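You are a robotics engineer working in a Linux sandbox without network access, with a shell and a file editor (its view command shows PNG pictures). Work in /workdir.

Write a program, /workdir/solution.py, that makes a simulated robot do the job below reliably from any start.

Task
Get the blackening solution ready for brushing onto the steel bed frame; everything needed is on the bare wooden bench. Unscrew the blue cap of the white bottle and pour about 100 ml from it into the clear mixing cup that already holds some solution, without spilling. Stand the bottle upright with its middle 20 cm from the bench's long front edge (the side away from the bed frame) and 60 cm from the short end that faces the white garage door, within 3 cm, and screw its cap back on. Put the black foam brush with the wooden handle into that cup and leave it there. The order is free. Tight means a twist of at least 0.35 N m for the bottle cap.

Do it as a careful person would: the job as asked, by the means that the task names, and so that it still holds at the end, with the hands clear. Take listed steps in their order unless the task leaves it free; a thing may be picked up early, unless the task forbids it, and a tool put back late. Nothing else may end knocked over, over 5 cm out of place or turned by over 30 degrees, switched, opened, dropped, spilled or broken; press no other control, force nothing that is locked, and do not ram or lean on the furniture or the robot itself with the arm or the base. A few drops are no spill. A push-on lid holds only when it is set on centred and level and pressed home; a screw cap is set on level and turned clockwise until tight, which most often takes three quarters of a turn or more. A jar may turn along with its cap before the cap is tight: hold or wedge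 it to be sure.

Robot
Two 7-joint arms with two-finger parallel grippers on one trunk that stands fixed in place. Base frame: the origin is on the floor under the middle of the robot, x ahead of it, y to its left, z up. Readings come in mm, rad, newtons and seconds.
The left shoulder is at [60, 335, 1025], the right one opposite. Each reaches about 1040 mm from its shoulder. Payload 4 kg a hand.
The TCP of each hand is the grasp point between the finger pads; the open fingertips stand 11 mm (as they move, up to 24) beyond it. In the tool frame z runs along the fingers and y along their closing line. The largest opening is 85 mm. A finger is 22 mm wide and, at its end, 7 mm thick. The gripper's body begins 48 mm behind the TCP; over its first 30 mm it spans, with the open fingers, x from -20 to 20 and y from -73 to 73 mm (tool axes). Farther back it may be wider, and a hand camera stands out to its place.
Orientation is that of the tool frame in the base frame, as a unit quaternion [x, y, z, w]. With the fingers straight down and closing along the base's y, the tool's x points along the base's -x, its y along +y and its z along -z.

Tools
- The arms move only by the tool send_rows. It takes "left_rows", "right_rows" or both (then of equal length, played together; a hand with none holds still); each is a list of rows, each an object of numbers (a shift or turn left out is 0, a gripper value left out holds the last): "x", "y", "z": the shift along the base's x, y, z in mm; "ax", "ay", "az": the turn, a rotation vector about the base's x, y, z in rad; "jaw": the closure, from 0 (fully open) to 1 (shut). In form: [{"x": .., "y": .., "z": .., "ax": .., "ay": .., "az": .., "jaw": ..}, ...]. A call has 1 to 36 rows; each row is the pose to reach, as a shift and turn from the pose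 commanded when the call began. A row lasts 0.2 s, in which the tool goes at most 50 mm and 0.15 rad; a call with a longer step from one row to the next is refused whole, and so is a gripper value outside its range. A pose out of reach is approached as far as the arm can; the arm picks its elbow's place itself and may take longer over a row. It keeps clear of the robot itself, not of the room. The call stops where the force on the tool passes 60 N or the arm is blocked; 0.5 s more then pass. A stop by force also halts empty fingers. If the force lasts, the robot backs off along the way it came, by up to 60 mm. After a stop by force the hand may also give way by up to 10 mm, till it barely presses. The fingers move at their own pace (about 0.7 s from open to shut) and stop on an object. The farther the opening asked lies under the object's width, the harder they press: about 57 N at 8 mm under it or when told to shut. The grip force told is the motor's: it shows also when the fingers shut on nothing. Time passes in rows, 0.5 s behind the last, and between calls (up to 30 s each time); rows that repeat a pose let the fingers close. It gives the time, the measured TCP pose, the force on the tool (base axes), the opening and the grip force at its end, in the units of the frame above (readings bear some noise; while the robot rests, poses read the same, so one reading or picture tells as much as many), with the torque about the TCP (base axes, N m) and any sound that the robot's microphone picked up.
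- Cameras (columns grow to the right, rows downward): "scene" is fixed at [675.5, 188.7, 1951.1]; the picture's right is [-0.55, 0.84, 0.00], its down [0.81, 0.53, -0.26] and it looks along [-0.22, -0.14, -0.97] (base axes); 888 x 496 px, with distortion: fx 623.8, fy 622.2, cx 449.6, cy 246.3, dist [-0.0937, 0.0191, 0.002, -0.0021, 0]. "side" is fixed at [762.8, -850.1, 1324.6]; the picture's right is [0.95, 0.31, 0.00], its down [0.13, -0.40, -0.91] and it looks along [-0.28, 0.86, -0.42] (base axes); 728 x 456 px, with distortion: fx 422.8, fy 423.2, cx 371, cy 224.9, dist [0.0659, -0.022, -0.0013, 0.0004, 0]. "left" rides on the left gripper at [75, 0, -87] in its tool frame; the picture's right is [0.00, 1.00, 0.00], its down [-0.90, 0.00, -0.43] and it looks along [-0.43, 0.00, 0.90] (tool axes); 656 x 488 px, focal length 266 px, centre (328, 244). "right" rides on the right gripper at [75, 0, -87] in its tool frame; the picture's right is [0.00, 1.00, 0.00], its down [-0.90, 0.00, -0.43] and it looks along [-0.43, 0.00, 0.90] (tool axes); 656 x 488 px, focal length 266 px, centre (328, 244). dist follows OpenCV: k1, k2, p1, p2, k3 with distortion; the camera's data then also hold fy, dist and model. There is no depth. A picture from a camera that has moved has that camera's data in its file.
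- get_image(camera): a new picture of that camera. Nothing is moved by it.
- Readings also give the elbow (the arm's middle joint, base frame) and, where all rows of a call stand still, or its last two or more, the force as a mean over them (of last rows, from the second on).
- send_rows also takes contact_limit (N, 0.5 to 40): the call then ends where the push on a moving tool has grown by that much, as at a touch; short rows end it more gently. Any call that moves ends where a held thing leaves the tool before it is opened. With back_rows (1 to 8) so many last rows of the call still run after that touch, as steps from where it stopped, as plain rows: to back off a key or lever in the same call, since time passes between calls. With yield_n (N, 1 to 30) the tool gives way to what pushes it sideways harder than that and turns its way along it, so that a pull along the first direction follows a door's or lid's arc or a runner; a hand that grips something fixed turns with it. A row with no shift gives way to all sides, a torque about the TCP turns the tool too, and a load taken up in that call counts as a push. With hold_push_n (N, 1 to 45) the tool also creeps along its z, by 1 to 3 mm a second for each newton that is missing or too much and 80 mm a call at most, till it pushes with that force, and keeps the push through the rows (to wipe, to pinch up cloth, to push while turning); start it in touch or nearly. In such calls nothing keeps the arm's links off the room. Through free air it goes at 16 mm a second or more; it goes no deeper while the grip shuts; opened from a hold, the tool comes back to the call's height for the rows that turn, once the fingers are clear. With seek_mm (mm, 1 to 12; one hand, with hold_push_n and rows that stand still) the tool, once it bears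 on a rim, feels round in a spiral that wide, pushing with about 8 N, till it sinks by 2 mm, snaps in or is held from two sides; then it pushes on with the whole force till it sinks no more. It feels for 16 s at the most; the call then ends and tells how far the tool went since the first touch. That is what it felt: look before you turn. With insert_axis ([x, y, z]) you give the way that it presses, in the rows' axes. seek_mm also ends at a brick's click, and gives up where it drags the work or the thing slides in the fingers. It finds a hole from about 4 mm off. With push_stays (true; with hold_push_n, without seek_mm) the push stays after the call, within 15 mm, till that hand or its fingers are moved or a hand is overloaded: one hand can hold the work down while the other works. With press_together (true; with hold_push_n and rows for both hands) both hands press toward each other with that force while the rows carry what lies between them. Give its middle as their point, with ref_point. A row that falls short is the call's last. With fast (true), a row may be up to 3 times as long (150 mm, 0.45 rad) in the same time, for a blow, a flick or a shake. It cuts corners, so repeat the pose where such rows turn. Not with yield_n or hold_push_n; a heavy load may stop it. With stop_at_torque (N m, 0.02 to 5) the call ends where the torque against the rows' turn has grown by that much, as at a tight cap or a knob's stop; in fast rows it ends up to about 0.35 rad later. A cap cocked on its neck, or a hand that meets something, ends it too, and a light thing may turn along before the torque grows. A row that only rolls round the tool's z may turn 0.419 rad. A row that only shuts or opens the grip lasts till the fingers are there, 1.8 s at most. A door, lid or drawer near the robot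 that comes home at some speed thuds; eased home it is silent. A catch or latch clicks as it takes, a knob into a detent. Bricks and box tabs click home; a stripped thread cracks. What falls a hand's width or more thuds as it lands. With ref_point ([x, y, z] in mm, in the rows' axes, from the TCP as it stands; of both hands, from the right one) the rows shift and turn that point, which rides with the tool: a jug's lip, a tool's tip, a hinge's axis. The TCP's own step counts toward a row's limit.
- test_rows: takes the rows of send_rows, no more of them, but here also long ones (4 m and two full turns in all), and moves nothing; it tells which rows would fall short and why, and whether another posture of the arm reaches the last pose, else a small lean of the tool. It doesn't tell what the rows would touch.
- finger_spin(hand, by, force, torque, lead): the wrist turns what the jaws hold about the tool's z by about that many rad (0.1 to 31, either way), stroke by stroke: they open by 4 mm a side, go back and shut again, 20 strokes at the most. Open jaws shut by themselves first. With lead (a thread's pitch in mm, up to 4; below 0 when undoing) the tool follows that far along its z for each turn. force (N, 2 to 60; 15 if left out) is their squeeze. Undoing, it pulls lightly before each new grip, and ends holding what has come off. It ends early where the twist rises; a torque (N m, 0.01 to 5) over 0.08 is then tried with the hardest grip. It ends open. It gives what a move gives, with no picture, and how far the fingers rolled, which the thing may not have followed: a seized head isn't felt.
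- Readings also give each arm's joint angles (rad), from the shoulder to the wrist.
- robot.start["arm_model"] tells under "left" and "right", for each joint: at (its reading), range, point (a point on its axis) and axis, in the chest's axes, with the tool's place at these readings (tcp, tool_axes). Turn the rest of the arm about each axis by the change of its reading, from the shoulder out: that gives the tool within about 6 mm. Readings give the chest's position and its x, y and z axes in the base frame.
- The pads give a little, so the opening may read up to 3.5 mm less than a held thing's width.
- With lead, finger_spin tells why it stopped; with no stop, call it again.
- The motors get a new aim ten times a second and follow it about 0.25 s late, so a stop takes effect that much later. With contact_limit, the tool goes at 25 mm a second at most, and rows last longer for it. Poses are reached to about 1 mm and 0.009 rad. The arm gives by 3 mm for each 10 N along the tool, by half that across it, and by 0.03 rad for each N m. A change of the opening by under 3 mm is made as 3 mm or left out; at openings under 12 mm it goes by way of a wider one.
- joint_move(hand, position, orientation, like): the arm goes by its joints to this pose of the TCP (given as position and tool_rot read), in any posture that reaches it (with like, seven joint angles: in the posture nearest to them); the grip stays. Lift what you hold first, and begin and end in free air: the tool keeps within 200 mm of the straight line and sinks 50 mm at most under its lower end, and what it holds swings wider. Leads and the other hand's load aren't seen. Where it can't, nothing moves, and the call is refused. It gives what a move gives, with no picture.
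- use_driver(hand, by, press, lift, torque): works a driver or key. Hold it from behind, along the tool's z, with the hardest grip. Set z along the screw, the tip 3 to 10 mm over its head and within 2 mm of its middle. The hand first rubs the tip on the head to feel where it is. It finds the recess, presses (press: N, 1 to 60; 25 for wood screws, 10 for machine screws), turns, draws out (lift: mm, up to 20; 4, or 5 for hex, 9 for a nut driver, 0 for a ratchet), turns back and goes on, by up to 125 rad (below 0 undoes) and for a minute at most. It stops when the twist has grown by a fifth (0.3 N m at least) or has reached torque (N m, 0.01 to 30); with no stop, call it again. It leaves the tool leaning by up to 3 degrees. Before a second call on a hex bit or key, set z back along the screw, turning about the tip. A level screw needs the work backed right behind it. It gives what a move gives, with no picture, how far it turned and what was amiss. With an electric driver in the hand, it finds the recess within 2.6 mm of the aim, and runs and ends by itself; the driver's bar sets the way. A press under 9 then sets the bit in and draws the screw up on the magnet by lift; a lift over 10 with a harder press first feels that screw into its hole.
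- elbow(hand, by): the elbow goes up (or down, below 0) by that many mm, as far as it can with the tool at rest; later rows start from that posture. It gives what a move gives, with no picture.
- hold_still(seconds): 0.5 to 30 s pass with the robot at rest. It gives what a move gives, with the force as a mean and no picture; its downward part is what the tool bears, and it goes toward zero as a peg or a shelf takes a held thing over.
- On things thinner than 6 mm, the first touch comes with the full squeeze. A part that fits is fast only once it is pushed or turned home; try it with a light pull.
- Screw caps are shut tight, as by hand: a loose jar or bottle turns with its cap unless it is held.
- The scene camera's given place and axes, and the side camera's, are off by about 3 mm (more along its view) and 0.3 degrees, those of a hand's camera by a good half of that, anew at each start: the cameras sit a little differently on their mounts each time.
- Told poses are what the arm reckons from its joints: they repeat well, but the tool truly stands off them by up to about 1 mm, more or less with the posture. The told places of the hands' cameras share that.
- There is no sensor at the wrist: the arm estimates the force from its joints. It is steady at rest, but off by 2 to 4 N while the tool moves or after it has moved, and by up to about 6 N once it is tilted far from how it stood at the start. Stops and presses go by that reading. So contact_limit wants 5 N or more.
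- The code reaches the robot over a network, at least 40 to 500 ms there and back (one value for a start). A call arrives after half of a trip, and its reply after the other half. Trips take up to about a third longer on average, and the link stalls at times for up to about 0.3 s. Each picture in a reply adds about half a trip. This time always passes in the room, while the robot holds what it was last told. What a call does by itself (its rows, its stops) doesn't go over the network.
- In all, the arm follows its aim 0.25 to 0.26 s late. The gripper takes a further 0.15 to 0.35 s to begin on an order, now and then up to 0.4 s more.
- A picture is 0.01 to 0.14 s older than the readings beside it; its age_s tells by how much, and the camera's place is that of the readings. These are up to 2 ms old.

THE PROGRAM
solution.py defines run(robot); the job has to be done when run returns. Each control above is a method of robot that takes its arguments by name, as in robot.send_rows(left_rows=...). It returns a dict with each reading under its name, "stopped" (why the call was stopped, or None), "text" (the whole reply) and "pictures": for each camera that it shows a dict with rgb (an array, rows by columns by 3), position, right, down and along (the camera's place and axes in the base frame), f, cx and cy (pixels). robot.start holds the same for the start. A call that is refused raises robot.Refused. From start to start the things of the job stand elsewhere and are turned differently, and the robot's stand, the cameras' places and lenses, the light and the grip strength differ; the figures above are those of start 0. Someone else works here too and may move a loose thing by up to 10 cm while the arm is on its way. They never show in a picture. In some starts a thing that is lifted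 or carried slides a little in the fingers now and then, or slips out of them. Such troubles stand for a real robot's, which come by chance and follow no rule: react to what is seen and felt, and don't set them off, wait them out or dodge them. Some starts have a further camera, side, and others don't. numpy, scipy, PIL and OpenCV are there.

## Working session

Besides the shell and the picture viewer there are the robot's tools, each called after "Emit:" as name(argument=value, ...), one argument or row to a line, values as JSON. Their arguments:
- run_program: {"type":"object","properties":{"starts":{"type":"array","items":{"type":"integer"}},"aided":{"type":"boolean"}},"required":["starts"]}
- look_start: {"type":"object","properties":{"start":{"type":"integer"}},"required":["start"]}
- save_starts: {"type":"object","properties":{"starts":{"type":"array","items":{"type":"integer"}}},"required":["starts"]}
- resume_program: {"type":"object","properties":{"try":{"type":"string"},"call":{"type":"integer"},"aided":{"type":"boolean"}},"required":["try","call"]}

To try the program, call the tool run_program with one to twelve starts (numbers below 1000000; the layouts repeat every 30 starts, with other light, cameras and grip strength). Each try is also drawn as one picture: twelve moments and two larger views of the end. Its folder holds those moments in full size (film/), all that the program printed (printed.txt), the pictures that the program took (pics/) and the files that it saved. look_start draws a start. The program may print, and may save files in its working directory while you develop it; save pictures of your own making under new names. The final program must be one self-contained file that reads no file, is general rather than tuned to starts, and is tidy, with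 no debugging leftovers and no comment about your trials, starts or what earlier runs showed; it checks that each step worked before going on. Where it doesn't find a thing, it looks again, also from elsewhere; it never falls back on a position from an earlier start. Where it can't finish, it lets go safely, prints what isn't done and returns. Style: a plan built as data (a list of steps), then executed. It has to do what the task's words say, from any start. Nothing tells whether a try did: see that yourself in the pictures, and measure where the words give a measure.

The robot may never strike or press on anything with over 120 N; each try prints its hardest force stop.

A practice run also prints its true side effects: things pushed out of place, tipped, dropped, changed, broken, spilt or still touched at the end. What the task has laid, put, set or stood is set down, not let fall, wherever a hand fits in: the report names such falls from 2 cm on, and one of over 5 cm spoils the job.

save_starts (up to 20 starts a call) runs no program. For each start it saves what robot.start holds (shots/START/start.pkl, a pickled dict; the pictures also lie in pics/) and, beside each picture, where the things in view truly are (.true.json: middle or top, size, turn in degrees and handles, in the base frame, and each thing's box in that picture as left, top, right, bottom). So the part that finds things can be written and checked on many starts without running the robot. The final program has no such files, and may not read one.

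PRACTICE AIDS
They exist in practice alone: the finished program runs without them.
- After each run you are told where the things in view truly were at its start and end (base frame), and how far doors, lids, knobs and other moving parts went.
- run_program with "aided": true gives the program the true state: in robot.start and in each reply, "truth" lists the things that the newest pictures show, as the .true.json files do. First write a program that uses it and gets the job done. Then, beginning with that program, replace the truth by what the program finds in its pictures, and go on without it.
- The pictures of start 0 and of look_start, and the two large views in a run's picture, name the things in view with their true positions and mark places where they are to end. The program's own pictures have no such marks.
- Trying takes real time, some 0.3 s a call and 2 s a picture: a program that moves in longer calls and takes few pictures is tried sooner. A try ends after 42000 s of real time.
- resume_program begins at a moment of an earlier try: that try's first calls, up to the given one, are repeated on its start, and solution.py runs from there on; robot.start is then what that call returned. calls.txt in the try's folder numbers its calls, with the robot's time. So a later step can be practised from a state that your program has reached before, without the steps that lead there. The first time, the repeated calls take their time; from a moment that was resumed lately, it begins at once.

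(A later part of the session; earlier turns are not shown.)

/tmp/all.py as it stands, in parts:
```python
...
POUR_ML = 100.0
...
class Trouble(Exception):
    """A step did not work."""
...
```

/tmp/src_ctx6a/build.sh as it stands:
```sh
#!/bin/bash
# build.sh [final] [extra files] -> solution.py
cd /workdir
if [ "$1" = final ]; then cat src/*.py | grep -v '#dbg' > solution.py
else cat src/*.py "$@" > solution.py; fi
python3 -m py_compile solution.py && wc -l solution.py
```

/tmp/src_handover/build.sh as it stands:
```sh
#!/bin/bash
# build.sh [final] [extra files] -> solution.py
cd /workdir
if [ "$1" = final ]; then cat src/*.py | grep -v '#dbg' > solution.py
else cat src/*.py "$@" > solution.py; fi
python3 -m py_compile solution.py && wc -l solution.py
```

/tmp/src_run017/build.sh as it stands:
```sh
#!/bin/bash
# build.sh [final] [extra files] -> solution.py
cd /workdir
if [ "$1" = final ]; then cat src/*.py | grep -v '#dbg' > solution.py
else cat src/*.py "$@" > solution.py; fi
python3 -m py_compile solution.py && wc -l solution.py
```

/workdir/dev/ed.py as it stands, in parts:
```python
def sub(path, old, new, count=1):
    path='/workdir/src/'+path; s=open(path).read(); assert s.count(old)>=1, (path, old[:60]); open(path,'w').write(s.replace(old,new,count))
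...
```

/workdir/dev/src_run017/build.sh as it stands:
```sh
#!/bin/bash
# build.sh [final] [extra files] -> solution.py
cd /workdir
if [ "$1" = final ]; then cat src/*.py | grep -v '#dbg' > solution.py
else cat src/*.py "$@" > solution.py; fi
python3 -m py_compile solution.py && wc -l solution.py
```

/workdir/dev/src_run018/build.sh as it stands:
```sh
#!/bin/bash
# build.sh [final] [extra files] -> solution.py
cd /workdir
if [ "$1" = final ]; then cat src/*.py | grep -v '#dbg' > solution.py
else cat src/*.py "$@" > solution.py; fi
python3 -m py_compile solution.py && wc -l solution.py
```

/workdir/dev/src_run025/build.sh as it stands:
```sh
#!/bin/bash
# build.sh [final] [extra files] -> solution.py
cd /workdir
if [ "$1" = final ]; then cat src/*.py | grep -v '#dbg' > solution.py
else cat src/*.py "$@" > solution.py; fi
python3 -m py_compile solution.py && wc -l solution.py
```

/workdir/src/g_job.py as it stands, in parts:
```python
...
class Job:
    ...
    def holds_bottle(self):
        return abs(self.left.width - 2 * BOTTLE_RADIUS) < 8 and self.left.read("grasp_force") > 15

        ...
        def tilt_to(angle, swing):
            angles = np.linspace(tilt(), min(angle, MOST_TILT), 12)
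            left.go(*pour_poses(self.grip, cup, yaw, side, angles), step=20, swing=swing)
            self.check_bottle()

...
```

```bash
cd /workdir && sed -n 1810,2240p solution.py
```

```text
        """Lays the cap on the bench if the right hand has it."""
        right = self.right
        if right.load is CAP_BALLS:
            xy = plan_cap_spot(right)
            right.travel(on_bench(xy, 75), right.upright(on_bench(xy, 75)))
            shift = self.see_cap(right.view())
            right.go(on_bench(xy, CAP_HEIGHT + CAP_GRIP + max(shift[2], 0) + 14), step=15)
            right.touch(on_bench(xy, CAP_HEIGHT + CAP_GRIP + 1), force=8)
            right.grip(CAP_OPENING)
            right.load, self.room.cap = NO_BALLS, xy
            right.go(on_bench(xy, CAP_HEIGHT + CAP_LOOK), step=20)
            self.room.cap = self.look_down(right.view(), loose_cap_score, xy)

    def take_cap(self):
        right = self.right
        self.reach_round_cap(loose_cap_score, self.locate("cap"), CAP_HEIGHT + BENCH_SHY, WRIST_END)
        right.grip(CAP_SQUEEZE)
        self.cap_sight = self.see_cap(right.view())
        if abs(self.cap_sight[0]) > 7:
            raise Trouble("the cap is not in the middle of the fingers")
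        right.load, self.room.cap = CAP_BALLS, None
        right.go(on_bench(right.p, CAP_LOOK), step=12)

    def uncap(self):
        if self.right.load is not CAP_BALLS:
            self.stand_for_work()
            if self.capped:
                self.unscrew()
        self.lay_cap()
        if self.room.cap is None:
            self.search("cap")

    def set_cap_on(self):
        """Brings the held cap down over the neck and leaves it there, with the fingers round it."""
        right, xy = self.right, self.bottle_place()[:2]
        over, on_rim = on_bench(xy, CAP_TOP + CAP_LOOK), NECK_TOP + CAP_HEIGHT + CAP_GRIP + BENCH_SHY
        R = right.upright(over, WRIST_END)
        right.travel(over, R)
        for _ in range(2):
            view = right.view()
            slide = self.see_cap(view) - self.cap_sight
            if slide[2] < -11:
                raise Trouble("the cap has slid too far between the fingers")
            xy = self.look_down(view, mouth_score, xy)
            over[:2] = xy - (R @ (self.cap_aim + slide * (abs(slide[0]) > 2.5, 0, 0)))[:2]
            right.go(over, R)
        right.go(on_bench(over, on_rim + slide[2] + 6), R, step=12)
        reply = right.send([{}] * 3, hold_push_n=9, seek_mm=4)
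        slide = self.see_cap(right.view()) - self.cap_sight
        if right.p[2] > BENCH_TOP + on_rim + slide[2] - 5:
            right.go(over, R, step=12)
            raise Trouble("the cap has not gone over the neck")
        right.load, self.capped = NO_BALLS, True
        if norm(slide) > 4:
            right.grip(CAP_OPENING)
            right.go(right.p + R @ (slide * (1, 0, 1)), step=8)

    def recap(self):
        right = self.right
        self.lay_cap()
        self.take_bottle()
        if not self.capped and not self.search("cap"):
            self.stand_bottle_aside()
            self.locate("cap")
        self.stand_for_work()
        if self.capped:
            self.unscrew()
            self.lay_cap()
        self.take_cap()
        self.set_cap_on()
        for _ in range(3):
            why = self.spin(by=14.0, torque=CAP_TWIST, lead=3.0)
            if why:
                break
        right.grip(CAP_OPENING)
        right.go(on_bench(right.p, CAP_TOP + CAP_LOOK), step=15)
        if "twist" not in why or not self.cap_level() < min(self.cap_seat + 2.5, BENCH_TOP + CAP_TOP):
            raise Trouble("the cap has not gone home")
        right.park()

    # ------------------------------------------------------------ pouring

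    def watch(self):
        """The right camera's view, without what the bottle hides."""
        foot, axes = self.grip.thing(self.left.p, self.left.R)
        return self.right.view(rings(BOTTLE[:4] + (0, 4), foot, axes), rings(BOTTLE[3:] + (2, 5), foot, axes))

    def stand_by_cup(self):
        """Has the bottle beside the cup and the right camera over it. Gives the heading and the side for pouring."""
        left, right, room = self.left, self.right, self.room
        right.park()
        self.take_bottle()
        if self.bottle_slide() > 16:
            self.stand_for_work()
        from_above = self.spot("cup", self.update(), room.cup, 125)
        if room.cup is None:
            self.locate("cup")
        yaw, side, way, watch = plan_pour(left, right, self.grip, self.bottle_place(), self.spurned)
        self.carry(*way)
        left.go(*pour_poses(self.grip, room.cup, yaw, side, 0.0), step=15)
        right.travel(*watch)
        self.see_bottle()
        if self.bottle_slide() > 16:
            raise Trouble("the bottle has slid too far between the fingers")
        view = self.watch()
        cup = self.spot("cup", view, room.cup, 115)
        if cup is None:
            self.spurned.append(view.origin)
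            right.park()
            self.locate("cup")
            raise Trouble("the cup was not under the camera")
        shift, room.cup = cup - room.cup, cup
        if norm(shift) > 20:
            raise Trouble("the cup has been moved")
        if from_above is not None and norm(cup - from_above) < 16:
            self.scene_error[:2] += cup - from_above
        if find_level(view, cup)[1] < 0.2:
            self.spurned.append(view.origin)
            raise Trouble("the level in the cup is not to be seen")
        return yaw, side

    def pour(self):
        """Tilts in steps till it runs, then by what is missing; the last word has the level at rest."""
        yaw, side = self.stand_by_cup()
        left, cup = self.left, self.room.cup

        def tilt():
            return np.arccos(min(self.grip.thing(left.p, left.R)[1][2, 2], 1.0))

        def tilt_to(angle, swing):
            angles = np.linspace(tilt(), min(angle, MOST_TILT), 12)
            left.go(*pour_poses(self.grip, cup, yaw, side, angles), step=20, swing=swing)
            self.check_bottle()

        def volume():
            view = self.watch()
            if rim_score(view, cup) < 0.3:
                raise Trouble("the cup is no longer under the bottle")
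            return cup_volume(find_level(view, cup)[0])

        def missing(wait=0.0):
            if wait:
                self.link.call("hold_still", seconds=wait)
                self.see_bottle()
            self.poured = volume() - self.cup_held
            return POUR_ML - self.poured

        def can_tilt_on():
            return tilt() < MOST_TILT - 0.05

        try:
            tilt_to(DRY_TILT, 0.08)
            self.see_bottle()
            if self.poured < 8:
                self.cup_held = volume()
            wanted = missing()
            if wanted < 8:
                return
            while can_tilt_on():
                tilt_to(tilt_for(retained(tilt()) - min(28, max(wanted, 15))), 0.05)
                if missing() < wanted - 8:
                    break
            for _ in range(3):
                wanted = missing(1.5)
                if wanted < 16 or not can_tilt_on():
                    break
                tilt_to(tilt_for(retained(tilt()) - wanted - RUNNING_EXCESS), 0.006)
            for _ in range(3):
                steepest, empty = tilt(), not can_tilt_on()
                tilt_to(steepest - 0.3, 0.1)
                wanted = missing(2.5)
                if wanted < 9 or empty:
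                    break
                tilt_to(steepest - 0.05, 0.05)
                tilt_to(tilt_for(retained(steepest) - 0.7 * wanted), 0.008)
                self.link.call("hold_still", seconds=2.0)
        finally:
            if self.holds_bottle():
                tilt_to(0.0, 0.1)

    # ------------------------------------------------------------ the brush

    def holds_brush(self, hand):
        return abs(hand.width - 2 * HANDLE_RADIUS) < 4

    def check_brush(self):
        if not self.holds_brush(self.brush_hold.hand):
            raise Trouble("the brush is not in the hand")

    def hold_brush(self, hand, grip):
        hand.load, self.brush_hold, self.room.brush = grip.load(BRUSH_BALLS), Hold(hand, grip), None

    def release_brush(self):
        self.check_brush()
        hand = self.brush_hold.hand
        hand.grip(BRUSH_OPENING)
        hand.load, self.brush_hold = NO_BALLS, None

    def pinch_brush(self, hand, grip):
        """Closes the fingertips on the handle of the lying brush. Gives the pose in which that lay."""
        p, R = grip.tool(*level(self.room.brush))
        hand.grip(best_opening(hand, grip, self.room.brush)[1])
        hand.travel(way_in(p, R)[0], R)
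        view, offsets = hand.view(), np.arange(-20, 21, 2.0)
        pose, value = find_near(lambda b: near_brush_score(view, b), self.room.brush, offsets, offsets, offsets[::2] / 130)
        if value < 0.34:
            raise Trouble("the brush is not under the hand")
        self.room.brush, (p, R) = pose, grip.tool(*level(pose))
        hand.go(way_in(p, R)[1:3], R, step=15)
        if hand.touch(p, force=8, step=2.5):
            hand.go(hand.p + 1.5 * UP)
        view, offsets = hand.view(), np.arange(-8, 9, 2.0)
        value = find_near(lambda b: np.maximum(near_brush_score(view, b), handle_score(view, b)),
                          pose, offsets, offsets, (-0.03, 0, 0.03))[1]
        if value < 0.2:
            hand.go(way_in(p, R)[0], step=20)
            raise Trouble("the brush is not between the fingers")
        hand.grip(0)
        if not self.holds_brush(hand):
            raise Trouble("the fingers have missed the handle")
        self.hold_brush(hand, grip)
        return pose

    def see_brush(self, grip):
        """Notes how the brush sits between the fingers now, after being taken with that grip."""
        self.check_brush()
        hand = self.brush_hold.hand
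        view, (origin, frame) = hand.view(), grip.thing(hand.p, hand.R)

        def fit(slide):
            middle, axes = swung(slide)
            return held_brush_score(view, origin + middle @ frame.T, frame @ axes)

        slide, value = find_within(fit, (-28, -4, -0.4), (24, 4, 0.7), (3, 1, 0.03))
        if value < 0.3:
            raise Trouble("the brush is not to be seen in the hand")
        self.hold_brush(hand, grip.after(*swung(slide)))
        return self.brush_hold.grip

    def lay_brush(self):
        """Lays the brush on the bench if a hand has it."""
        if self.brush_hold is not None:
            hand, grip = self.brush_hold
            if grip.thing(hand.p, hand.R)[0][2] > BENCH_TOP + BRUSH_CARRY + 35:
                hand.go(*plan_sinking(hand, grip), step=30)
            balls = place_balls(hand_balls(2 * HANDLE_RADIUS), hand.p, hand.R)
            low = hand.p - (np.min(balls[:, 2] - balls[:, 3]) - BENCH_TOP) * UP
            hand.go(low + 12 * UP, step=15)
            hand.touch(low, force=8, step=4)
            self.release_brush()
            middle, axes = grip.thing(hand.p, hand.R)
            self.room.brush = np.append(middle[:2], brush_yaw(axes))
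            hand.go(way_in(hand.p, hand.R)[0], step=20)

    def check_cup(self):
        """Makes sure that the scene camera shows the cup nowhere else, and no bare wood in its place."""
        cup, view = self.room.cup, self.update()
        bare = view.share(view.wood, rings([(RIM_HEIGHT - 10, RIM_RADIUS - 8)], on_bench(cup)))
        if self.room.cup is not cup or bare > 0.5:
            raise Trouble("the cup has been moved")

    def bring_brush(self):
        """Brings the brush, close over the bench, to the side of the cup. Gives the last move."""
        room = self.room
        for _ in range(4):
            self.lay_brush()
            self.park()
            self.update()
            try:
                move = plan_pick(self.hands, self.locate("brush"), self.missed)
            except NoWay:
                if room.bottle is not None and norm(room.bottle - room.brush[:2]) < BRUSH_LENGTH:
                    self.take_bottle()
                    self.stand_bottle_aside()
                raise
            self.missed.append(move[:2])
            pose = self.pinch_brush(move.hand, move.grip)
            self.missed.pop()
            self.check_cup()
            cost, way = plan_brush_way(pose, move)
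            if not np.isfinite(cost):
                raise Trouble("the way for the brush is not free")
            move.hand.go(way[0][0], way[1][0], step=15)
            move.hand.go(way[0][1:], way[1][1:], step=30)
            if move.dip is not None:
                return move
        raise Trouble("the brush has not got to the cup")

    def aim_brush(self, move):
        """The brush's grip as it is now, and the yaw and lean nearest to the planned ones that will do with it."""
        grip = self.see_brush(move.grip)
        spin, lean = grid(rad([0, -15, 15]), LEANS)
        costs = dip_costs(move.hand, grip, move.dip[0] + spin, lean) + np.abs(spin) + np.abs(lean - move.dip[1])
        best = np.argmin(costs)
        if not np.isfinite(costs[best]):
            raise Trouble("this grip won't get the brush into the cup")
        return grip, (move.dip[0] + spin[best], lean[best])

    def raise_brush(self, move):
        """Tilts the level brush up beside the cup, till it hangs over that."""
        self.check_cup()
        self.aim_brush(move)
        p, R = move.grip.tool(*rising(move.end, *dipping(self.room.cup, *move.dip, HIGH_CARRY)))
        if self.room.clearance(place_balls(move.hand.load, p[1:], R[1:])).min() < 3:
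            raise Trouble("the brush has swung too far between the fingers")
        move.hand.go(p, R, step=30)

    def lower_brush(self, move):
        """Lowers the hanging brush into the cup and lets go."""
        hand = move.hand
        grip, dip = self.aim_brush(move)
        self.check_cup()
        (over, inside), R = grip.tool(*dipping(self.room.cup, *dip, np.array([HIGH_CARRY, 0])))
        hand.go(over, R, step=15)
        try:
            hand.touch(inside, force=7, step=5)
            self.check_brush()
            self.check_cup()
            if hand.p[2] > inside[2] + 35:
                raise Trouble("the brush has met something on its way into the cup")
        except Trouble:
            hand.follow([over], R, step=20)
            raise
        self.release_brush()
        self.room.dipped = True
        hand.go(backing_away(hand.p, hand.R), step=15)

    def brush_in_cup(self):
        """Whether the scene camera shows no brush on the bench, and a hand's camera shows it in the cup."""
        room = self.room
        room.dipped = True
        self.park()
        if self.spot("brush", self.update()) is None:
            for hand in self.hands:
                p, R = watch_costs(hand, room.cup)[:2]
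                if len(p) and np.isfinite(hand.plan_travel(p[0], R[0])[0]):
                    hand.travel(p[0], R[0])
                    view = hand.view()
                    hand.park()
                    cup = self.spot("cup", view, room.cup, 30)
                    if cup is not None and foam_in_cup(view, cup):
                        return True
        room.dipped = False
        return False

    def dip_brush(self):
        self.lay_brush()
        self.locate("cup")
        if not self.brush_in_cup():
            move = self.bring_brush()
            self.raise_brush(move)
            self.lower_brush(move)
            if not self.brush_in_cup():
                raise Trouble("the brush is not in the cup")

    # ------------------------------------------------------------ at the end, and after a trouble

    def look_over(self):
        """Makes sure that the bottle has stayed in its place."""
        goal = self.room.bench.point(GOAL_FROM_FRONT, GOAL_FROM_END)
        if self.grip is not None or norm(self.locate("bottle") - goal) > 22:
            self.place_bottle()

    def recover(self):
        """Notes what the hands have lost, and frees them."""
        left, right = self.hands
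        if self.grip is not None and not self.holds_bottle():
            self.grip, left.load = None, NO_BALLS
            left.grip(FULL_OPENING)
            left.follow([left.p - 90 * left.R[:, 2] * (1, 1, 0.3)], left.R, step=20)
        if right.load is CAP_BALLS and not self.holds_cap():
            right.load = NO_BALLS
        if self.brush_hold is not None and not self.holds_brush(self.brush_hold.hand):
            self.brush_hold.hand.load, self.brush_hold = NO_BALLS, None
        for hand in self.hands:
            if not len(hand.load) and hand.width < CAP_OPENING - 5:
                hand.grip(CAP_OPENING)

    def let_go(self):
        """Sets down whatever the hands hold, and takes them out of the way."""
        for part in (self.lay_cap, self.lay_brush, self.right.park, self.stand_bottle_aside, self.left.park):
            try:
                part()
            except Trouble as trouble:
                print(f"Letting go: {trouble}.")
                self.recover()


Step = namedtuple("Step", "what do needs", defaults=(None,))
PLAN = [
    Step("find the bench and the things on it", Job.survey),
    Step("unscrew the cap", Job.uncap, needs=Job.survey),
    Step("pour 100 ml into the cup", Job.pour, needs=Job.uncap),
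    Step("screw the cap back on", Job.recap, needs=Job.uncap),
    Step("stand the bottle in its place", Job.place_bottle, needs=Job.survey),
    Step("put the brush into the cup", Job.dip_brush, needs=Job.survey),
    Step("see that the bottle has stayed in its place", Job.look_over, needs=Job.place_bottle),
]


def attempt(job, step):
    """Does the step, beginning it again after a trouble. Tells whether it is done; if not, the hands have let go."""
    troubles = [None]
    for _ in range(ATTEMPTS):
        try:
            if troubles[-1] is NoWay and troubles.count(NoWay) == 1:
                job.look_around()
            step.do(job)
            return True
        except Trouble as trouble:
            print(f"Trying to {step.what}: {trouble}.")
            troubles.append(type(trouble))
            job.recover()
    job.let_go()
    return False


def run(robot):
    job, done = Job(robot), [None]
    for step in PLAN:
        if step.needs in done and attempt(job, step):
            done.append(step.do)
    print(f"Poured about {job.poured:.0f} ml.")
    for step in PLAN:
        if step.do not in done:
            print(f"Not done: {step.what}.")
```

```bash
cd /workdir && cat dev/ed.py && python - <<'E'
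import sys; sys.path.insert(0,'dev')
from ed import sub
sub('g_job.py','''            if self.holds_bottle():
                tilt_to(0.0, 0.1)
''','''            if self.holds_bottle():
                tilt_to(0.0, 0.1)
        if self.poured < POUR_ML - 15:
            raise Trouble("too little has run into the cup")
''')
E
src/build.sh && (timeout 560 python dev/p1.py $(seq 0 14) > /tmp/p1a.txt 2>&1 & timeout 560 python dev/p1.py $(seq 15 29) > /tmp/p1b.txt 2>&1; wait); cat /tmp/p1a.txt /tmp/p1b.txt | cut -c1-200 | tail -70
```

```text
def sub(path, old, new, count=1):
    path='/workdir/src/'+path; s=open(path).read(); assert s.count(old)>=1, (path, old[:60]); open(path,'w').write(s.replace(old,new,count))
def cut(path, a, b, new):
    path='/workdir/src/'+path; s=open(path).read(); i=s.index(a); j=s.index(b,i) if b else len(s); open(path,'w').write(s[:i]+new+s[j:])
2281 solution.py
     brush plan 2.47 right along -65 pitch 70 rolled 0 by [ 12.07 660.44   0.  ] to [160. 310.] yaw 72 RELAY open 64 0.2(0,0,0.5) 0.6(110,0,1.3) 
     brush plan 0.37 left along -66 pitch 58 rolled 0 by [  7.97 -13.18   0.35] to [168.   323.17] yaw 92 spin 40 lean 0 open 64 0.4(0,0,2.2) 0.3(110,0,1.0) t12
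12 err b3 c4 br1 0.3(0,0,1.2) take -35 0.0 0.5(0,50,2.9) here inf ->630,-192,-35 0.1 lift 26 0.4(0,50,1.9) cap 675,-492 0.5(50,50,0.5) 0.2(0,0,0.8) pour plan cost 0.35 yaw -20 side 1 eye 120 264 0.6(0
      ->630,-192,-20 0.1 0.2(0,0,0.8) 0.9(0,50,5.2) 0.3(0,0,0.8) goal gap 30 yaw -20 lift 26 0.7(110,0,2.9) 
     brush plan 4.02 right along 0 pitch 90 rolled 1 by [32.79 12.31  2.09] to [160. 850.] yaw -62 RELAY open 64 0.4(0,0,2.5) 0.3(0,0,0.8) 
     brush plan 3.10 left along -66 pitch 58 rolled 0 by [-93.53 544.96   2.44] to [ 65.12 305.27] yaw 77 spin 40 lean 0 open 64 0.7(0,110,1.2) 0.3(110,0,1.0) t11
13 err b4 c4 br5 0.2(0,0,0.9) take -10 0.0 0.7(0,110,2.8) here inf ->598,-149,-5 0.0 lift 26 0.4(0,50,1.8) cap 623,-559 0.6(50,50,0.7) 0.2(0,0,0.7) pour plan cost 0.13 yaw -50 side 1 eye 100 277 0.4(0
      ->598,-119,-50 0.0 0.2(0,0,0.7) 0.9(0,50,5.2) 0.3(0,0,1.0) goal gap 30 yaw -20 lift 26 0.7(180,0,2.9) 
     brush plan 5.21 right along -65 pitch 70 rolled 0 by [-30.75 225.52  -1.75] to [120. 670.] yaw -60 RELAY open 64 0.2(0,0,1.0) 0.5(110,0,1.2) 
     brush plan 3.57 left along -66 pitch 58 rolled 0 by [ -3.17 479.35  -0.7 ] to [116.65 190.65] yaw -100 spin -40 lean 0 open 64 0.5(0,110,1.2) 0.5(110,0,1.6) t11
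14 err b7 c9 br5 0.3(0,0,1.1) take -15 0.0 0.6(0,180,2.6) here 0.9 ->602,-148,-20 0.0 lift 26 0.4(0,50,1.8) cap 626,-598 0.6(50,50,0.8) 0.2(0,0,0.7) pour plan cost 0.14 yaw -50 side 1 eye 100 277 0.5(
      ->602,-148,-50 0.0 0.2(0,0,0.8) 0.9(0,50,5.2) 0.3(0,0,0.9) goal gap 57 yaw -50 lift 26 0.9(260,0,2.9) 
     brush plan 3.46 right along -62 pitch 90 rolled 0 by [ 41.17 250.69   0.  ] to [200. 730.] yaw -12 RELAY open 64 0.3(0,0,2.4) 0.4(110,0,0.8) 
     brush plan 2.37 left along -66 pitch 58 rolled 0 by [-123.47  298.05    1.4 ] to [ 75.78 432.26] yaw 67 spin 39 lean 0 open 64 0.6(0,110,1.5) 0.3(110,0,1.0) t10
15 err b6 c6 br3 0.3(0,0,1.2) take 20 0.0 0.7(0,50,3.1) here inf ->630,-207,10 0.1 lift 26 0.4(0,0,1.8) cap 660,-587 0.6(0,110,0.6) 0.4(110,0,0.8) pour plan cost 0.16 yaw -40 side 1 eye 100 277 0.5(0,
      ->630,-207,-35 0.1 0.4(0,110,0.9) 0.9(110,0,5.2) 0.3(0,0,0.8) goal gap 50 yaw -35 lift 26 0.7(180,0,2.9) 
     brush plan 4.72 right along -56 pitch 130 rolled 0 by [-84.6   27.4    0.35] to [120. 790.] yaw -69 RELAY open 64 0.7(0,0,3.8) 0.4(0,0,1.0) 
     brush plan 2.64 left along -66 pitch 58 rolled 0 by [-30.93 346.97   2.44] to [ 89.43 443.  ] yaw 70 spin 39 lean 0 open 64 0.5(0,110,1.1) 0.3(110,0,1.0) t13
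16 err b9 c9 br9 0.3(0,0,1.2) take -20 0.0 0.6(0,110,2.7) here inf ->593,-133,-20 0.0 lift 26 0.4(0,50,1.8) cap 608,-633 0.6(50,50,0.9) 0.2(0,0,0.7) pour plan cost 0.22 yaw -59 side 1 eye 100 277 0.5(
      ->593,-133,-50 0.0 0.2(0,0,0.7) 0.9(0,50,5.2) 0.3(0,0,1.0) goal gap 53 yaw -10 lift 26 0.8(180,0,2.9) 
     brush plan 2.56 right along -62 pitch 90 rolled 0 by [ 19.17 588.3   -0.35] to [160. 430.] yaw 56 RELAY open 64 0.2(0,0,0.7) 0.5(50,0,1.3v) 
     brush plan 0.69 left along -66 pitch 58 rolled 0 by [-23.47  -6.39   0.  ] to [136.53 436.43] yaw 56 spin 39 lean 0 open 64 0.5(0,110,1.9) 0.3(110,0,0.9) t13
17 err b3 c4 br4 0.3(0,0,1.6) take -35 0.0 0.5(0,110,2.8) here inf ->599,-194,-35 0.0 lift 26 0.4(0,50,1.8) cap 623,-594 0.6(50,50,0.7) 0.2(0,0,0.7) pour plan cost 0.06 yaw -29 side 1 eye 100 277 0.4(
      ->600,-134,-35 0.0 0.2(0,0,0.9) 0.9(0,50,5.2) 0.3(0,0,1.0) goal gap 39 yaw 10 lift 26 0.8(180,0,2.9) 
     brush plan 2.95 right along 0 pitch 90 rolled 0 by [ 46.62 161.91   1.4 ] to [160. 790.] yaw -47 RELAY open 64 0.5(0,0,4.5) 0.3(0,0,0.8) 
     brush plan 1.82 left along -66 pitch 58 rolled 0 by [-51.72 561.61  -0.7 ] to [105.98 228.61] yaw -87 spin -40 lean 0 open 64 0.6(0,110,1.3) 0.5(110,0,1.5) t10
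18 err b8 c7 br7 0.2(0,0,0.6) take -95 1.0 1.0(0,110,3.9) here inf ->578,-98,-5 0.1 lift 149 0.4(0,50,1.8) cap 623,-408 0.5(50,50,0.6) 0.2(0,0,0.6) pour plan cost 0.21 yaw -59 side 1 eye 100 277 0.4(0
      ->578,-98,-5 0.1 0.3(0,0,1.1) 0.9(0,50,5.2) 0.3(0,0,1.0) goal gap 30 yaw 29 lift 26 1.0(110,0,3.1) 
     brush plan 1.34 right along -66 pitch 58 rolled 0 by [-29.09  42.37   1.4 ] to [ 94.42 698.02] yaw 109 spin 40 lean 0 open 64 0.3(0,0,1.3) 0.6(110,0,1.9) t11
19 err b6 c5 br8 0.3(0,0,2.6) take -35 0.0 0.6(0,110,2.8) here 1.1 ->612,-244,-35 0.0 lift 26 0.4(0,50,1.9) cap 578,-644 0.6(50,50,0.7) 0.2(0,0,0.7) pour plan cost 0.12 yaw -50 side 1 eye 100 277 0.4(
      ->552,-184,-50 0.0 0.2(0,0,1.1) 0.9(0,50,5.2) 0.3(0,0,0.9) goal gap 47 yaw 29 lift 26 1.0(110,0,3.2) 
     brush plan 1.70 right along -67 pitch 49 rolled 0 by [ 29.39 365.96   1.05] to [ 98.15 666.86] yaw 105 spin 40 lean 0 open 64 0.2(0,0,0.7) 0.5(50,0,1.7) t8
20 err b2 c4 br2 0.3(0,0,1.3) take 15 0.0 0.8(0,110,3.2) here inf ->597,-79,10 0.1 lift 26 0.4(0,0,1.9) cap 622,-399 0.5(50,50,0.6) 0.2(0,0,0.6) pour plan cost 0.23 yaw -50 side 1 eye 100 277 0.5(0,50
      ->597,-79,-50 0.1 0.2(0,0,0.6) 0.9(0,50,5.2) 0.4(0,0,1.1) goal gap 50 yaw -45 lift 26 0.8(180,0,3.0) 
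     brush plan 2.04 left along -66 pitch 58 rolled 0 by [ 26.49 412.68   1.75] to [129.95 395.47] yaw 57 spin 40 lean -14 open 64 0.5(0,50,1.4) 0.2(50,0,0.7) t9
21 err b7 c8 br5 0.3(0,0,1.3) take 15 0.0 0.8(0,110,3.1) here inf ->603,-139,10 0.0 lift 26 0.4(0,0,1.9) cap 628,-479 0.5(50,50,0.6) 0.2(0,0,0.6) pour plan cost 0.15 yaw -40 side 1 eye 100 277 0.5(0,5
      ->603,-139,-50 0.0 0.2(0,0,0.6) 0.9(0,50,5.2) 0.3(0,0,1.0) goal gap 47 yaw -5 lift 26 0.7(180,0,2.9) 
     brush plan 3.14 right along -62 pitch 90 rolled 0 by [ 79.39 186.85  -0.7 ] to [200. 730.] yaw 8 RELAY open 64 0.3(0,0,1.5) 0.3(0,0,0.9) 
     brush plan 2.08 left along -66 pitch 58 rolled 0 by [-122.27  207.      1.05] to [ 77.38 523.21] yaw 68 spin 40 lean 0 open 64 0.6(0,110,1.6) 0.3(110,0,1.0) t15
22 err b8 c7 br8 0.2(0,0,0.6) take -65 0.0 0.7(0,180,3.1) here inf ->598,-120,-65 0.0 lift 26 0.4(0,50,1.9) cap 622,-480 0.5(50,50,0.6) 0.2(0,0,0.6) pour plan cost 0.06 yaw -29 side 1 eye 100 277 0.5(
      ->598,-150,-35 0.0 0.2(0,0,0.6) 0.9(0,50,5.2) 0.3(0,0,0.9) goal gap 76 yaw -35 lift 26 0.7(180,0,3.0) 
     brush plan 3.04 left along -67 pitch 49 rolled 0 by [ 16.96 652.04   0.35] to [ 54.63 174.12] yaw -88 spin -40 lean 0 open 64 0.8(50,110,1.4) 0.4(50,0,1.2) t9
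23 err b1 c0 br1 0.3(0,0,1.1) take -55 0.0 0.8(0,180,3.2) here inf ->631,-220,-50 0.1 lift 149 0.4(0,50,1.8) cap 676,-510 0.5(50,50,0.5) 0.2(0,0,0.8) pour plan cost 0.09 yaw -29 side 1 eye 100 277 0.4
      ->631,-220,-35 0.1 0.2(0,0,0.9) 0.9(0,50,5.2) 0.3(0,0,0.8) goal gap 30 yaw 20 lift 26 0.9(180,0,2.9) 
     brush plan 4.14 left along 3 pitch 110 rolled 1 by [ 79.63 283.77   0.35] to [120. 250.] yaw -83 RELAY open 64 0.6(0,50,2.8) 0.3(0,0,0.9) 
     brush plan 2.00 left along -66 pitch 58 rolled 0 by [-61.85 -42.11  -0.35] to [ 58.13 292.08] yaw -103 spin -40 lean 0 open 64 0.5(0,0,4.0) 0.5(110,0,1.5) t13
24 err b4 c5 br8 0.3(0,0,1.2) take 15 0.0 0.7(0,110,2.9) here inf ->600,-140,10 0.0 lift 26 0.4(0,0,1.9) cap 626,-500 0.6(50,50,0.6) 0.2(0,0,0.6) pour plan cost 0.22 yaw -50 side 1 eye 100 277 0.5(0,5
      ->600,-140,-50 0.0 0.2(0,0,0.6) 0.9(0,50,5.2) 0.3(0,0,1.0) goal gap 30 yaw -5 lift 26 0.7(180,0,2.9) 
     brush plan 2.82 right along 0 pitch 90 rolled 0 by [ 73.79 116.56   1.4 ] to [160. 850.] yaw -74 RELAY open 64 0.6(0,0,5.0) 0.3(0,0,0.7) 
     brush plan 1.81 left along -66 pitch 58 rolled 0 by [-30.76 430.01   2.44] to [130.5 419.9] yaw 65 spin 39 lean 0 open 64 0.6(0,180,1.1) 0.3(110,0,0.9) t11
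25 err b1 c1 br3 0.3(0,0,1.2) take -50 0.0 0.6(0,110,2.8) here inf ->598,-122,-50 0.0 lift 26 0.4(0,50,1.9) cap 621,-482 0.5(50,50,0.6) 0.2(0,0,0.6) pour plan cost 0.10 yaw -40 side 1 eye 100 277 0.5(
      ->598,-122,-50 0.0 0.2(0,0,0.7) 0.9(0,50,5.2) 0.3(0,0,1.0) goal gap 27 yaw -50 lift 26 0.8(180,0,2.9) 
     brush plan 2.37 right along -62 pitch 90 rolled 0 by [-46.31 359.64  -0.35] to [120. 430.] yaw 62 RELAY open 64 0.3(0,0,0.9) 0.5(110,0,1.2) 
     brush plan 0.68 left along -66 pitch 58 rolled 0 by [ 4.73 55.99  0.  ] to [124.49 373.99] yaw 62 spin 39 lean 0 open 64 0.5(0,50,1.9) 0.3(110,0,0.9) t10
26 err b5 c5 br7 0.2(0,0,1.2) take 5 0.0 0.7(0,110,3.1) here 0.9 ->601,-103,10 0.1 lift 26 0.4(0,0,1.8) cap 626,-433 0.5(50,50,0.6) 0.2(0,0,0.6) pour plan cost 0.07 yaw -29 side 1 eye 100 277 0.5(0,50
      ->601,-103,-35 0.1 0.2(0,0,0.9) 0.9(0,50,5.2) 0.3(0,0,1.0) goal gap 35 yaw -14 lift 26 0.8(260,0,2.9) 
     brush plan 4.50 right along 0 pitch 90 rolled 0 by [53.97 15.71 -3.49] to [160. 790.] yaw -55 RELAY open 64 0.2(0,0,0.7) 0.3(0,0,0.8) 
     brush plan 3.34 left along -66 pitch 58 rolled 0 by [-120.11  364.64    2.44] to [ 39.36 425.53] yaw 84 spin 0 lean -14 open 64 0.7(0,180,1.3) 0.3(50,0,0.8) t12
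27 err b6 c6 br5 0.3(0,0,1.2) take 5 0.0 0.6(0,110,2.8) here inf ->627,-194,10 0.1 lift 26 0.4(0,0,1.9) cap 672,-574 0.6(50,50,0.6) 0.2(0,0,0.8) pour plan cost 0.20 yaw -50 side 1 eye 100 277 0.6(0,50
      ->627,-194,-50 0.1 0.2(0,0,0.8) 0.9(0,50,5.2) 0.3(0,0,0.8) goal gap 43 yaw -45 lift 26 0.7(110,0,2.8) 
     brush plan 3.66 right along 0 pitch 90 rolled 0 by [ 26.36 172.33   1.75] to [160. 790.] yaw -54 RELAY open 64 0.6(0,0,5.0) 0.3(0,0,0.8) 
     brush plan 2.51 left along -66 pitch 58 rolled 0 by [-35.8  454.01   2.09] to [123.87 336.01] yaw 65 spin 39 lean 0 open 64 0.6(0,110,1.2) 0.3(110,0,0.9) t12
28 err b6 c7 br5 0.2(0,0,0.7) take 0 0.0 0.6(0,110,2.8) here inf ->632,-203,-5 0.1 lift 26 0.4(0,0,1.8) cap 676,-503 0.5(50,50,0.5) 0.2(0,0,0.8) pour plan cost 0.08 yaw -29 side 1 eye 100 277 0.5(0,50
      ->632,-203,-35 0.1 0.2(0,0,0.8) 0.9(0,50,5.2) 0.3(0,0,0.8) goal gap 43 yaw 10 lift 26 0.8(180,0,2.8) 
     brush plan 3.59 right along 3 pitch 110 rolled 0 by [-83.84  63.78   0.7 ] to [120. 790.] yaw -76 RELAY open 64 0.6(0,0,4.2) 0.3(0,0,0.8) 
     brush plan 2.50 left along -66 pitch 58 rolled 0 by [-38.53 504.98  -0.35] to [ 80.36 285.11] yaw -96 spin -40 lean 0 open 64 0.5(0,110,1.0) 0.5(110,0,1.4) t11
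29 err b8 c10 br6 0.2(0,0,0.6) take -55 0.0 0.7(0,180,3.2) here inf ->627,-164,-50 0.1 lift 26 0.4(0,50,1.8) cap 671,-494 0.5(50,50,0.5) 0.2(0,0,0.8) pour plan cost 0.28 yaw -20 side 1 eye 100 277 0.5
      ->627,-164,-20 0.1 0.2(0,0,0.7) 0.9(0,50,5.2) 0.3(0,0,0.9) goal gap 79 yaw -20 lift 26 0.7(180,0,2.9) 
     brush plan 4.25 right along 0 pitch 90 rolled 0 by [127.45  37.75   0.7 ] to [160. 850.] yaw -62 RELAY open 64 0.5(0,0,4.2) 0.3(0,0,0.8) 
     brush plan 3.09 left along -66 pitch 58 rolled 0 by [-97.61 475.06   2.44] to [ 61.19 375.19] yaw 77 spin 39 lean 0 open 64 0.7(0,110,1.2) 0.4(110,0,1.0) t13
```

```bash
cd /workdir && cat /tmp/p1a.txt /tmp/p1b.txt | grep -c "^[0-9]* err"; grep -n -i "trouble\|noway\|fail\|Traceback\|there is no" /tmp/p1a.txt /tmp/p1b.txt | cut -c1-200; rm -rf dev/src_final1; cp -r src dev/src_final1; src/build.sh final; cp solution.py dev/solution_final1.py; md5sum solution.py
```

```text
20
2237 solution.py
ececa9d8ca88f8267d38e26f21326ba9  solution.py
```

```bash
cd /workdir && cat /tmp/p1a.txt /tmp/p1b.txt | grep -E "^ ?[0-9]+ err" | cut -c1-22 | tr '\n' ';'; echo; cat /tmp/p1a.txt /tmp/p1b.txt | grep "brush plan" | grep -vc RELAY
```

```text
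 0 err b2 c3 br2 0.3(0; 1 err b7 c5 br7 0.2(0; 2 err b1 c2 br1 0.2(0; 3 err b9 c9 br9 0.3(0; 4 err b9 c8 br9 0.3(0; 5 err b7 c8 br8 0.3(0; 6 err b7 c7 br6 0.3(0; 7 err b8 c7 br9 0.3(0; 8 err b3 c3 br5 0.3(0; 9 err b2 c2 br5 0.3(0;10 err b3 c4 br3 0.2(0;11 err b3 c3 br3 0.3(0;12 err b3 c4 br1 0.3(0;13 err b4 c4 br5 0.2(0;14 err b7 c9 br5 0.3(0;15 err b6 c6 br3 0.3(0;16 err b9 c9 br9 0.3(0;17 err b3 c4 br4 0.3(0;18 err b8 c7 br7 0.2(0;19 err b6 c5 br8 0.3(0;20 err b2 c4 br2 0.3(0;21 err b7 c8 br5 0.3(0;22 err b8 c7 br8 0.2(0;23 err b1 c0 br1 0.3(0;24 err b4 c5 br8 0.3(0;25 err b1 c1 br3 0.3(0;26 err b5 c5 br7 0.2(0;27 err b6 c6 br5 0.3(0;28 err b6 c7 br5 0.2(0;29 err b8 c10 br6 0.2(;
30
```

Emit:
run_program(
  starts=[210,211,212,213,214,215,216,217,218,219,220,221],
)

```text
start 210: the program ran to its end; ended at 438 s after 195 calls; force stops 0; side effects: none; picture: runs/027_start210/film.png
truly, at the start (base frame, mm): blackener bottle middle [602.0, -19.0, 884.0], turned -2.0 degrees; mixing cup middle [563.0, 337.0, 862.0], turned -122.0 degrees; bare bench top top [855.0, -115.0, 800.0], turned -90.0 degrees; foam brush middle [607.0, -312.0, 808.0], turned -143.0 degrees; bottle cap middle [602.0, -19.0, 963.0], turned -2.0 degrees
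truly, at the end (base frame, mm): blackener bottle middle [655.0, -53.0, 884.0], turned -56.0 degrees; mixing cup middle [563.0, 337.0, 862.0], turned -122.0 degrees; bare bench top top [855.0, -115.0, 800.0], turned -90.0 degrees; foam brush middle [561.0, 312.0, 905.0], turned 84.0 degrees
truly, parts that move: degreaser spray trigger turns from 0 (shut) to 20 (open) degrees: -0 at the start, -0 to -0 on the way, -0 at the end
Poured about 105 ml.

start 211: the program ran to its end; ended at 440 s after 195 calls; force stops 0; side effects: none; picture: runs/027_start211/film.png
truly, at the start (base frame, mm): blackener bottle middle [666.0, -140.0, 884.0], turned -5.0 degrees; mixing cup middle [607.0, 358.0, 862.0], turned -92.0 degrees; bare bench top top [855.0, -65.0, 800.0], turned -90.0 degrees; foam brush middle [606.0, -284.0, 808.0], turned -9.0 degrees; bottle cap middle [666.0, -140.0, 963.0], turned -5.0 degrees; levelling foot middle [817.0, -70.0, 1017.0], turned -90.0 degrees; hammer-in insert middle [817.0, -70.0, 991.0], turned -90.0 degrees
truly, at the end (base frame, mm): blackener bottle middle [663.0, 0.0, 884.0], turned 26.0 degrees; mixing cup middle [607.0, 358.0, 862.0], turned -92.0 degrees; bare bench top top [855.0, -65.0, 800.0], turned -90.0 degrees; foam brush middle [595.0, 380.0, 904.0], turned -57.0 degrees
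truly, parts that move: degreaser spray trigger turns from 0 (shut) to 20 (open) degrees: -0 at the start, -0 to -0 on the way, -0 at the end
Poured about 104 ml.

start 212: the program ran to its end; ended at 480 s after 207 calls; force stops 0; side effects: none; picture: runs/027_start212/film.png
truly, at the start (base frame, mm): blackener bottle middle [727.0, -157.0, 884.0], turned -87.0 degrees; mixing cup middle [597.0, 124.0, 862.0], turned -174.0 degrees; bare bench top top [905.0, -115.0, 800.0], turned -90.0 degrees; foam brush middle [704.0, -305.0, 808.0], turned 60.0 degrees; bottle cap middle [727.0, -157.0, 963.0], turned -87.0 degrees
truly, at the end (base frame, mm): blackener bottle middle [699.0, -53.0, 884.0], turned -52.0 degrees; mixing cup middle [597.0, 124.0, 862.0], turned -174.0 degrees; bare bench top top [905.0, -115.0, 800.0], turned -90.0 degrees; foam brush middle [592.0, 101.0, 904.0], turned 73.0 degrees
Poured about 98 ml.

start 213: the program ran to its end; ended at 453 s after 211 calls; force stops 0; side effects: none; picture: runs/027_start213/film.png
truly, at the start (base frame, mm): blackener bottle middle [677.0, -25.0, 884.0], turned -90.0 degrees; mixing cup middle [682.0, 354.0, 862.0], turned 3.0 degrees; bare bench top top [955.0, -165.0, 800.0], turned -90.0 degrees; foam brush middle [716.0, -264.0, 808.0], turned -112.0 degrees; bottle cap middle [677.0, -25.0, 963.0], turned -90.0 degrees
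truly, at the end (base frame, mm): blackener bottle middle [757.0, -103.0, 884.0], turned -62.0 degrees; mixing cup middle [682.0, 354.0, 862.0], turned 3.0 degrees; bare bench top top [955.0, -165.0, 800.0], turned -90.0 degrees; foam brush middle [670.0, 375.0, 902.0], turned -60.0 degrees
truly, parts that move: degreaser spray trigger turns from 0 (shut) to 20 (open) degrees: -0 at the start, -0 to -0 on the way, -0 at the end
Poured about 98 ml.

start 214: the program ran to its end; ended at 458 s after 204 calls; force stops 0; side effects: none; picture: runs/027_start214/film.png
truly, at the start (base frame, mm): blackener bottle middle [691.0, 119.0, 884.0], turned 88.0 degrees; mixing cup middle [696.0, 340.0, 862.0], turned -150.0 degrees; bare bench top top [955.0, -115.0, 800.0], turned -90.0 degrees; foam brush middle [727.0, -449.0, 808.0], turned -133.0 degrees; bottle cap middle [691.0, 119.0, 963.0], turned 88.0 degrees
truly, at the end (base frame, mm): blackener bottle middle [758.0, -49.0, 884.0], turned 42.0 degrees; mixing cup middle [696.0, 340.0, 862.0], turned -150.0 degrees; bare bench top top [955.0, -115.0, 800.0], turned -90.0 degrees; foam brush middle [684.0, 362.0, 903.0], turned -63.0 degrees
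truly, parts that move: degreaser spray trigger turns from 0 (shut) to 20 (open) degrees: -0 at the start, -0 to -0 on the way, -0 at the end
Poured about 100 ml.

start 215: the program ran to its end; ended at 508 s after 204 calls; force stops 0; side effects: none; picture: runs/027_start215/film.png
truly, at the start (base frame, mm): blackener bottle middle [641.0, 5.0, 884.0], turned -160.0 degrees; mixing cup middle [762.0, 239.0, 862.0], turned -39.0 degrees; bare bench top top [955.0, -115.0, 800.0], turned -90.0 degrees; foam brush middle [671.0, -344.0, 808.0], turned 69.0 degrees; bottle cap middle [641.0, 5.0, 963.0], turned -160.0 degrees
truly, at the end (base frame, mm): blackener bottle middle [755.0, -52.0, 884.0], turned -137.0 degrees; mixing cup middle [762.0, 239.0, 862.0], turned -39.0 degrees; bare bench top top [955.0, -115.0, 800.0], turned -90.0 degrees; foam brush middle [786.0, 236.0, 906.0], turned 175.0 degrees
truly, parts that move: degreaser spray trigger turns from 0 (shut) to 20 (open) degrees: -0 at the start, -0 to -0 on the way, -0 at the end
Poured about 112 ml.

start 216: the program ran to its end; ended at 490 s after 206 calls; force stops 0; side effects: none; picture: runs/027_start216/film.png
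truly, at the start (base frame, mm): blackener bottle middle [638.0, 238.0, 884.0], turned 80.0 degrees; mixing cup middle [630.0, 407.0, 862.0], turned 125.0 degrees; bare bench top top [905.0, -115.0, 800.0], turned -90.0 degrees; foam brush middle [556.0, -417.0, 808.0], turned 98.0 degrees; bottle cap middle [638.0, 238.0, 963.0], turned 80.0 degrees
truly, at the end (base frame, mm): blackener bottle middle [704.0, -53.0, 884.0], turned 2.0 degrees; mixing cup middle [630.0, 407.0, 862.0], turned 125.0 degrees; foam brush middle [638.0, 385.0, 905.0], turned 112.0 degrees
truly, parts that move: degreaser spray trigger turns from 0 (shut) to 20 (open) degrees: -0 at the start, -0 to -0 on the way, -0 at the end
Poured about 103 ml.

start 217: the program ran to its end; ended at 438 s after 201 calls; force stops 0; side effects: none; picture: runs/027_start217/film.png
truly, at the start (base frame, mm): blackener bottle middle [585.0, -82.0, 884.0], turned 21.0 degrees; mixing cup middle [554.0, 115.0, 862.0], turned -10.0 degrees; bare bench top top [905.0, -115.0, 800.0], turned -90.0 degrees; foam brush middle [692.0, -272.0, 808.0], turned -133.0 degrees; bottle cap middle [585.0, -82.0, 963.0], turned 21.0 degrees
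truly, at the end (base frame, mm): blackener bottle middle [703.0, -51.0, 884.0], turned 32.0 degrees; mixing cup middle [554.0, 115.0, 862.0], turned -10.0 degrees; foam brush middle [531.0, 123.0, 902.0], turned -22.0 degrees
Poured about 93 ml.

start 218: the program ran to its end; ended at 507 s after 212 calls; force stops 0; side effects: none; picture: runs/027_start218/film.png
truly, at the start (base frame, mm): blackener bottle middle [759.0, 84.0, 884.0], turned 29.0 degrees; mixing cup middle [631.0, 342.0, 862.0], turned 82.0 degrees; bare bench top top [955.0, -115.0, 800.0], turned -90.0 degrees; foam brush middle [797.0, -263.0, 808.0], turned -116.0 degrees
truly, at the end (base frame, mm): blackener bottle middle [757.0, -50.0, 884.0], turned -9.0 degrees; mixing cup middle [631.0, 342.0, 862.0], turned 82.0 degrees; bare bench top top [955.0, -115.0, 800.0], turned -90.0 degrees; foam brush middle [628.0, 318.0, 904.0], turned 83.0 degrees
Poured about 99 ml.

start 219: the program ran to its end; ended at 438 s after 204 calls; force stops 0; side effects: none; picture: runs/027_start219/film.png
truly, at the start (base frame, mm): blackener bottle middle [568.0, -116.0, 884.0], turned 117.0 degrees; mixing cup middle [641.0, 52.0, 862.0], turned 28.0 degrees; bare bench top top [905.0, -165.0, 800.0], turned -90.0 degrees; foam brush middle [631.0, -527.0, 808.0], turned 171.0 degrees; bottle cap middle [568.0, -116.0, 963.0], turned 117.0 degrees
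truly, at the end (base frame, mm): blackener bottle middle [697.0, -108.0, 884.0], turned 149.0 degrees; mixing cup middle [641.0, 52.0, 862.0], turned 28.0 degrees; bare bench top top [905.0, -165.0, 800.0], turned -90.0 degrees; foam brush middle [659.0, 35.0, 905.0], turned 135.0 degrees
Poured about 106 ml.

start 220: the program ran to its end; ended at 476 s after 206 calls; force stops 0; side effects: none; picture: runs/027_start220/film.png
truly, at the start (base frame, mm): blackener bottle middle [696.0, -2.0, 884.0], turned 18.0 degrees; mixing cup middle [651.0, 238.0, 862.0], turned 132.0 degrees; bare bench top top [905.0, -115.0, 800.0], turned -90.0 degrees; foam brush middle [668.0, -248.0, 808.0], turned 170.0 degrees; bottle cap middle [696.0, -2.0, 963.0], turned 18.0 degrees; levelling foot middle [862.0, -120.0, 1017.0], turned -90.0 degrees; hammer-in insert middle [862.0, -120.0, 991.0], turned -90.0 degrees
truly, at the end (base frame, mm): blackener bottle middle [704.0, -50.0, 884.0], turned -19.0 degrees; mixing cup middle [651.0, 238.0, 862.0], turned 132.0 degrees; bare bench top top [905.0, -115.0, 800.0], turned -90.0 degrees; foam brush middle [636.0, 259.0, 904.0], turned -57.0 degrees
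truly, parts that move: degreaser spray trigger turns from 0 (shut) to 20 (open) degrees: -0 at the start, -0 to -0 on the way, -0 at the end
Poured about 110 ml.

start 221: the program ran to its end; ended at 469 s after 209 calls; force stops 0; side effects: none; picture: runs/027_start221/film.png
truly, at the start (base frame, mm): blackener bottle middle [502.0, 19.0, 884.0], turned 0.0 degrees; mixing cup middle [621.0, 499.0, 862.0], turned -131.0 degrees; bare bench top top [855.0, -65.0, 800.0], turned -90.0 degrees; foam brush middle [602.0, -374.0, 808.0], turned 72.0 degrees; bottle cap middle [502.0, 19.0, 963.0], turned 0.0 degrees; levelling foot middle [802.0, -70.0, 1017.0], turned -90.0 degrees
truly, at the end (base frame, mm): blackener bottle middle [652.0, -4.0, 884.0], turned 77.0 degrees; mixing cup middle [621.0, 499.0, 862.0], turned -131.0 degrees; bare bench top top [855.0, -65.0, 800.0], turned -90.0 degrees; foam brush middle [636.0, 481.0, 903.0], turned 134.0 degrees
truly, parts that move: degreaser spray trigger turns from 0 (shut) to 20 (open) degrees: -0 at the start, -0 to -0 on the way, -0 at the end
Poured about 95 ml.
```

```bash
cd /workdir && md5sum solution.py dev/solution_final1.py && ls runs/027_start210 runs/027_start210/film && cat runs/027_start*/printed.txt && python - <<'E'
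import numpy as np
# bench middle, bottle at the end, cup, brush at the end
d={210:((855,-115),(655,-53),(563,337),(561,312)),211:((855,-65),(663,0),(607,358),(595,380)),212:((905,-115),(699,-53),(597,124),(592,101)),
213:((955,-165),(757,-103),(682,354),(670,375)),214:((955,-115),(758,-49),(696,340),(684,362)),215:((955,-115),(755,-52),(762,239),(786,236)),
216:((905,-115),(704,-53),(630,407),(638,385)),217:((905,-115),(703,-51),(554,115),(531,123)),218:((955,-115),(757,-50),(631,342),(628,318)),
219:((905,-165),(697,-108),(641,52),(659,35)),220:((905,-115),(704,-50),(651,238),(636,259)),221:((855,-65),(652,-4),(621,499),(636,481))}
for s,(b,o,c,r) in d.items():
    print(s,'bottle off goal %.0f mm'%np.hypot(o[0]-b[0]+200,o[1]-b[1]-65),' brush middle off cup axis %.0f mm'%np.hypot(c[0]-r[0],c[1]-r[1]))
E
```

```text
ececa9d8ca88f8267d38e26f21326ba9  solution.py
ececa9d8ca88f8267d38e26f21326ba9  dev/solution_final1.py
runs/027_start210:
calls.txt
film
film.png
pics
printed.txt
solution.py

runs/027_start210/film:
00_0s.png
01_13s.png
02_38s.png
03_113s.png
04_148s.png
05_176s.png
06_206s.png
07_298s.png
08_331s.png
09_371s.png
10_407s.png
11_438s.png
Poured about 105 ml.
Poured about 104 ml.
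Poured about 98 ml.
Poured about 98 ml.
Poured about 100 ml.
Poured about 112 ml.
Poured about 103 ml.
Poured about 93 ml.
Poured about 99 ml.
Poured about 106 ml.
Poured about 110 ml.
Poured about 95 ml.
210 bottle off goal 3 mm  brush middle off cup axis 25 mm
211 bottle off goal 8 mm  brush middle off cup axis 25 mm
212 bottle off goal 7 mm  brush middle off cup axis 24 mm
213 bottle off goal 4 mm  brush middle off cup axis 24 mm
214 bottle off goal 3 mm  brush middle off cup axis 25 mm
215 bottle off goal 2 mm  brush middle off cup axis 24 mm
216 bottle off goal 3 mm  brush middle off cup axis 23 mm
217 bottle off goal 2 mm  brush middle off cup axis 24 mm
218 bottle off goal 2 mm  brush middle off cup axis 24 mm
219 bottle off goal 11 mm  brush middle off cup axis 25 mm
220 bottle off goal 1 mm  brush middle off cup axis 26 mm
221 bottle off goal 5 mm  brush middle off cup axis 23 mm
```

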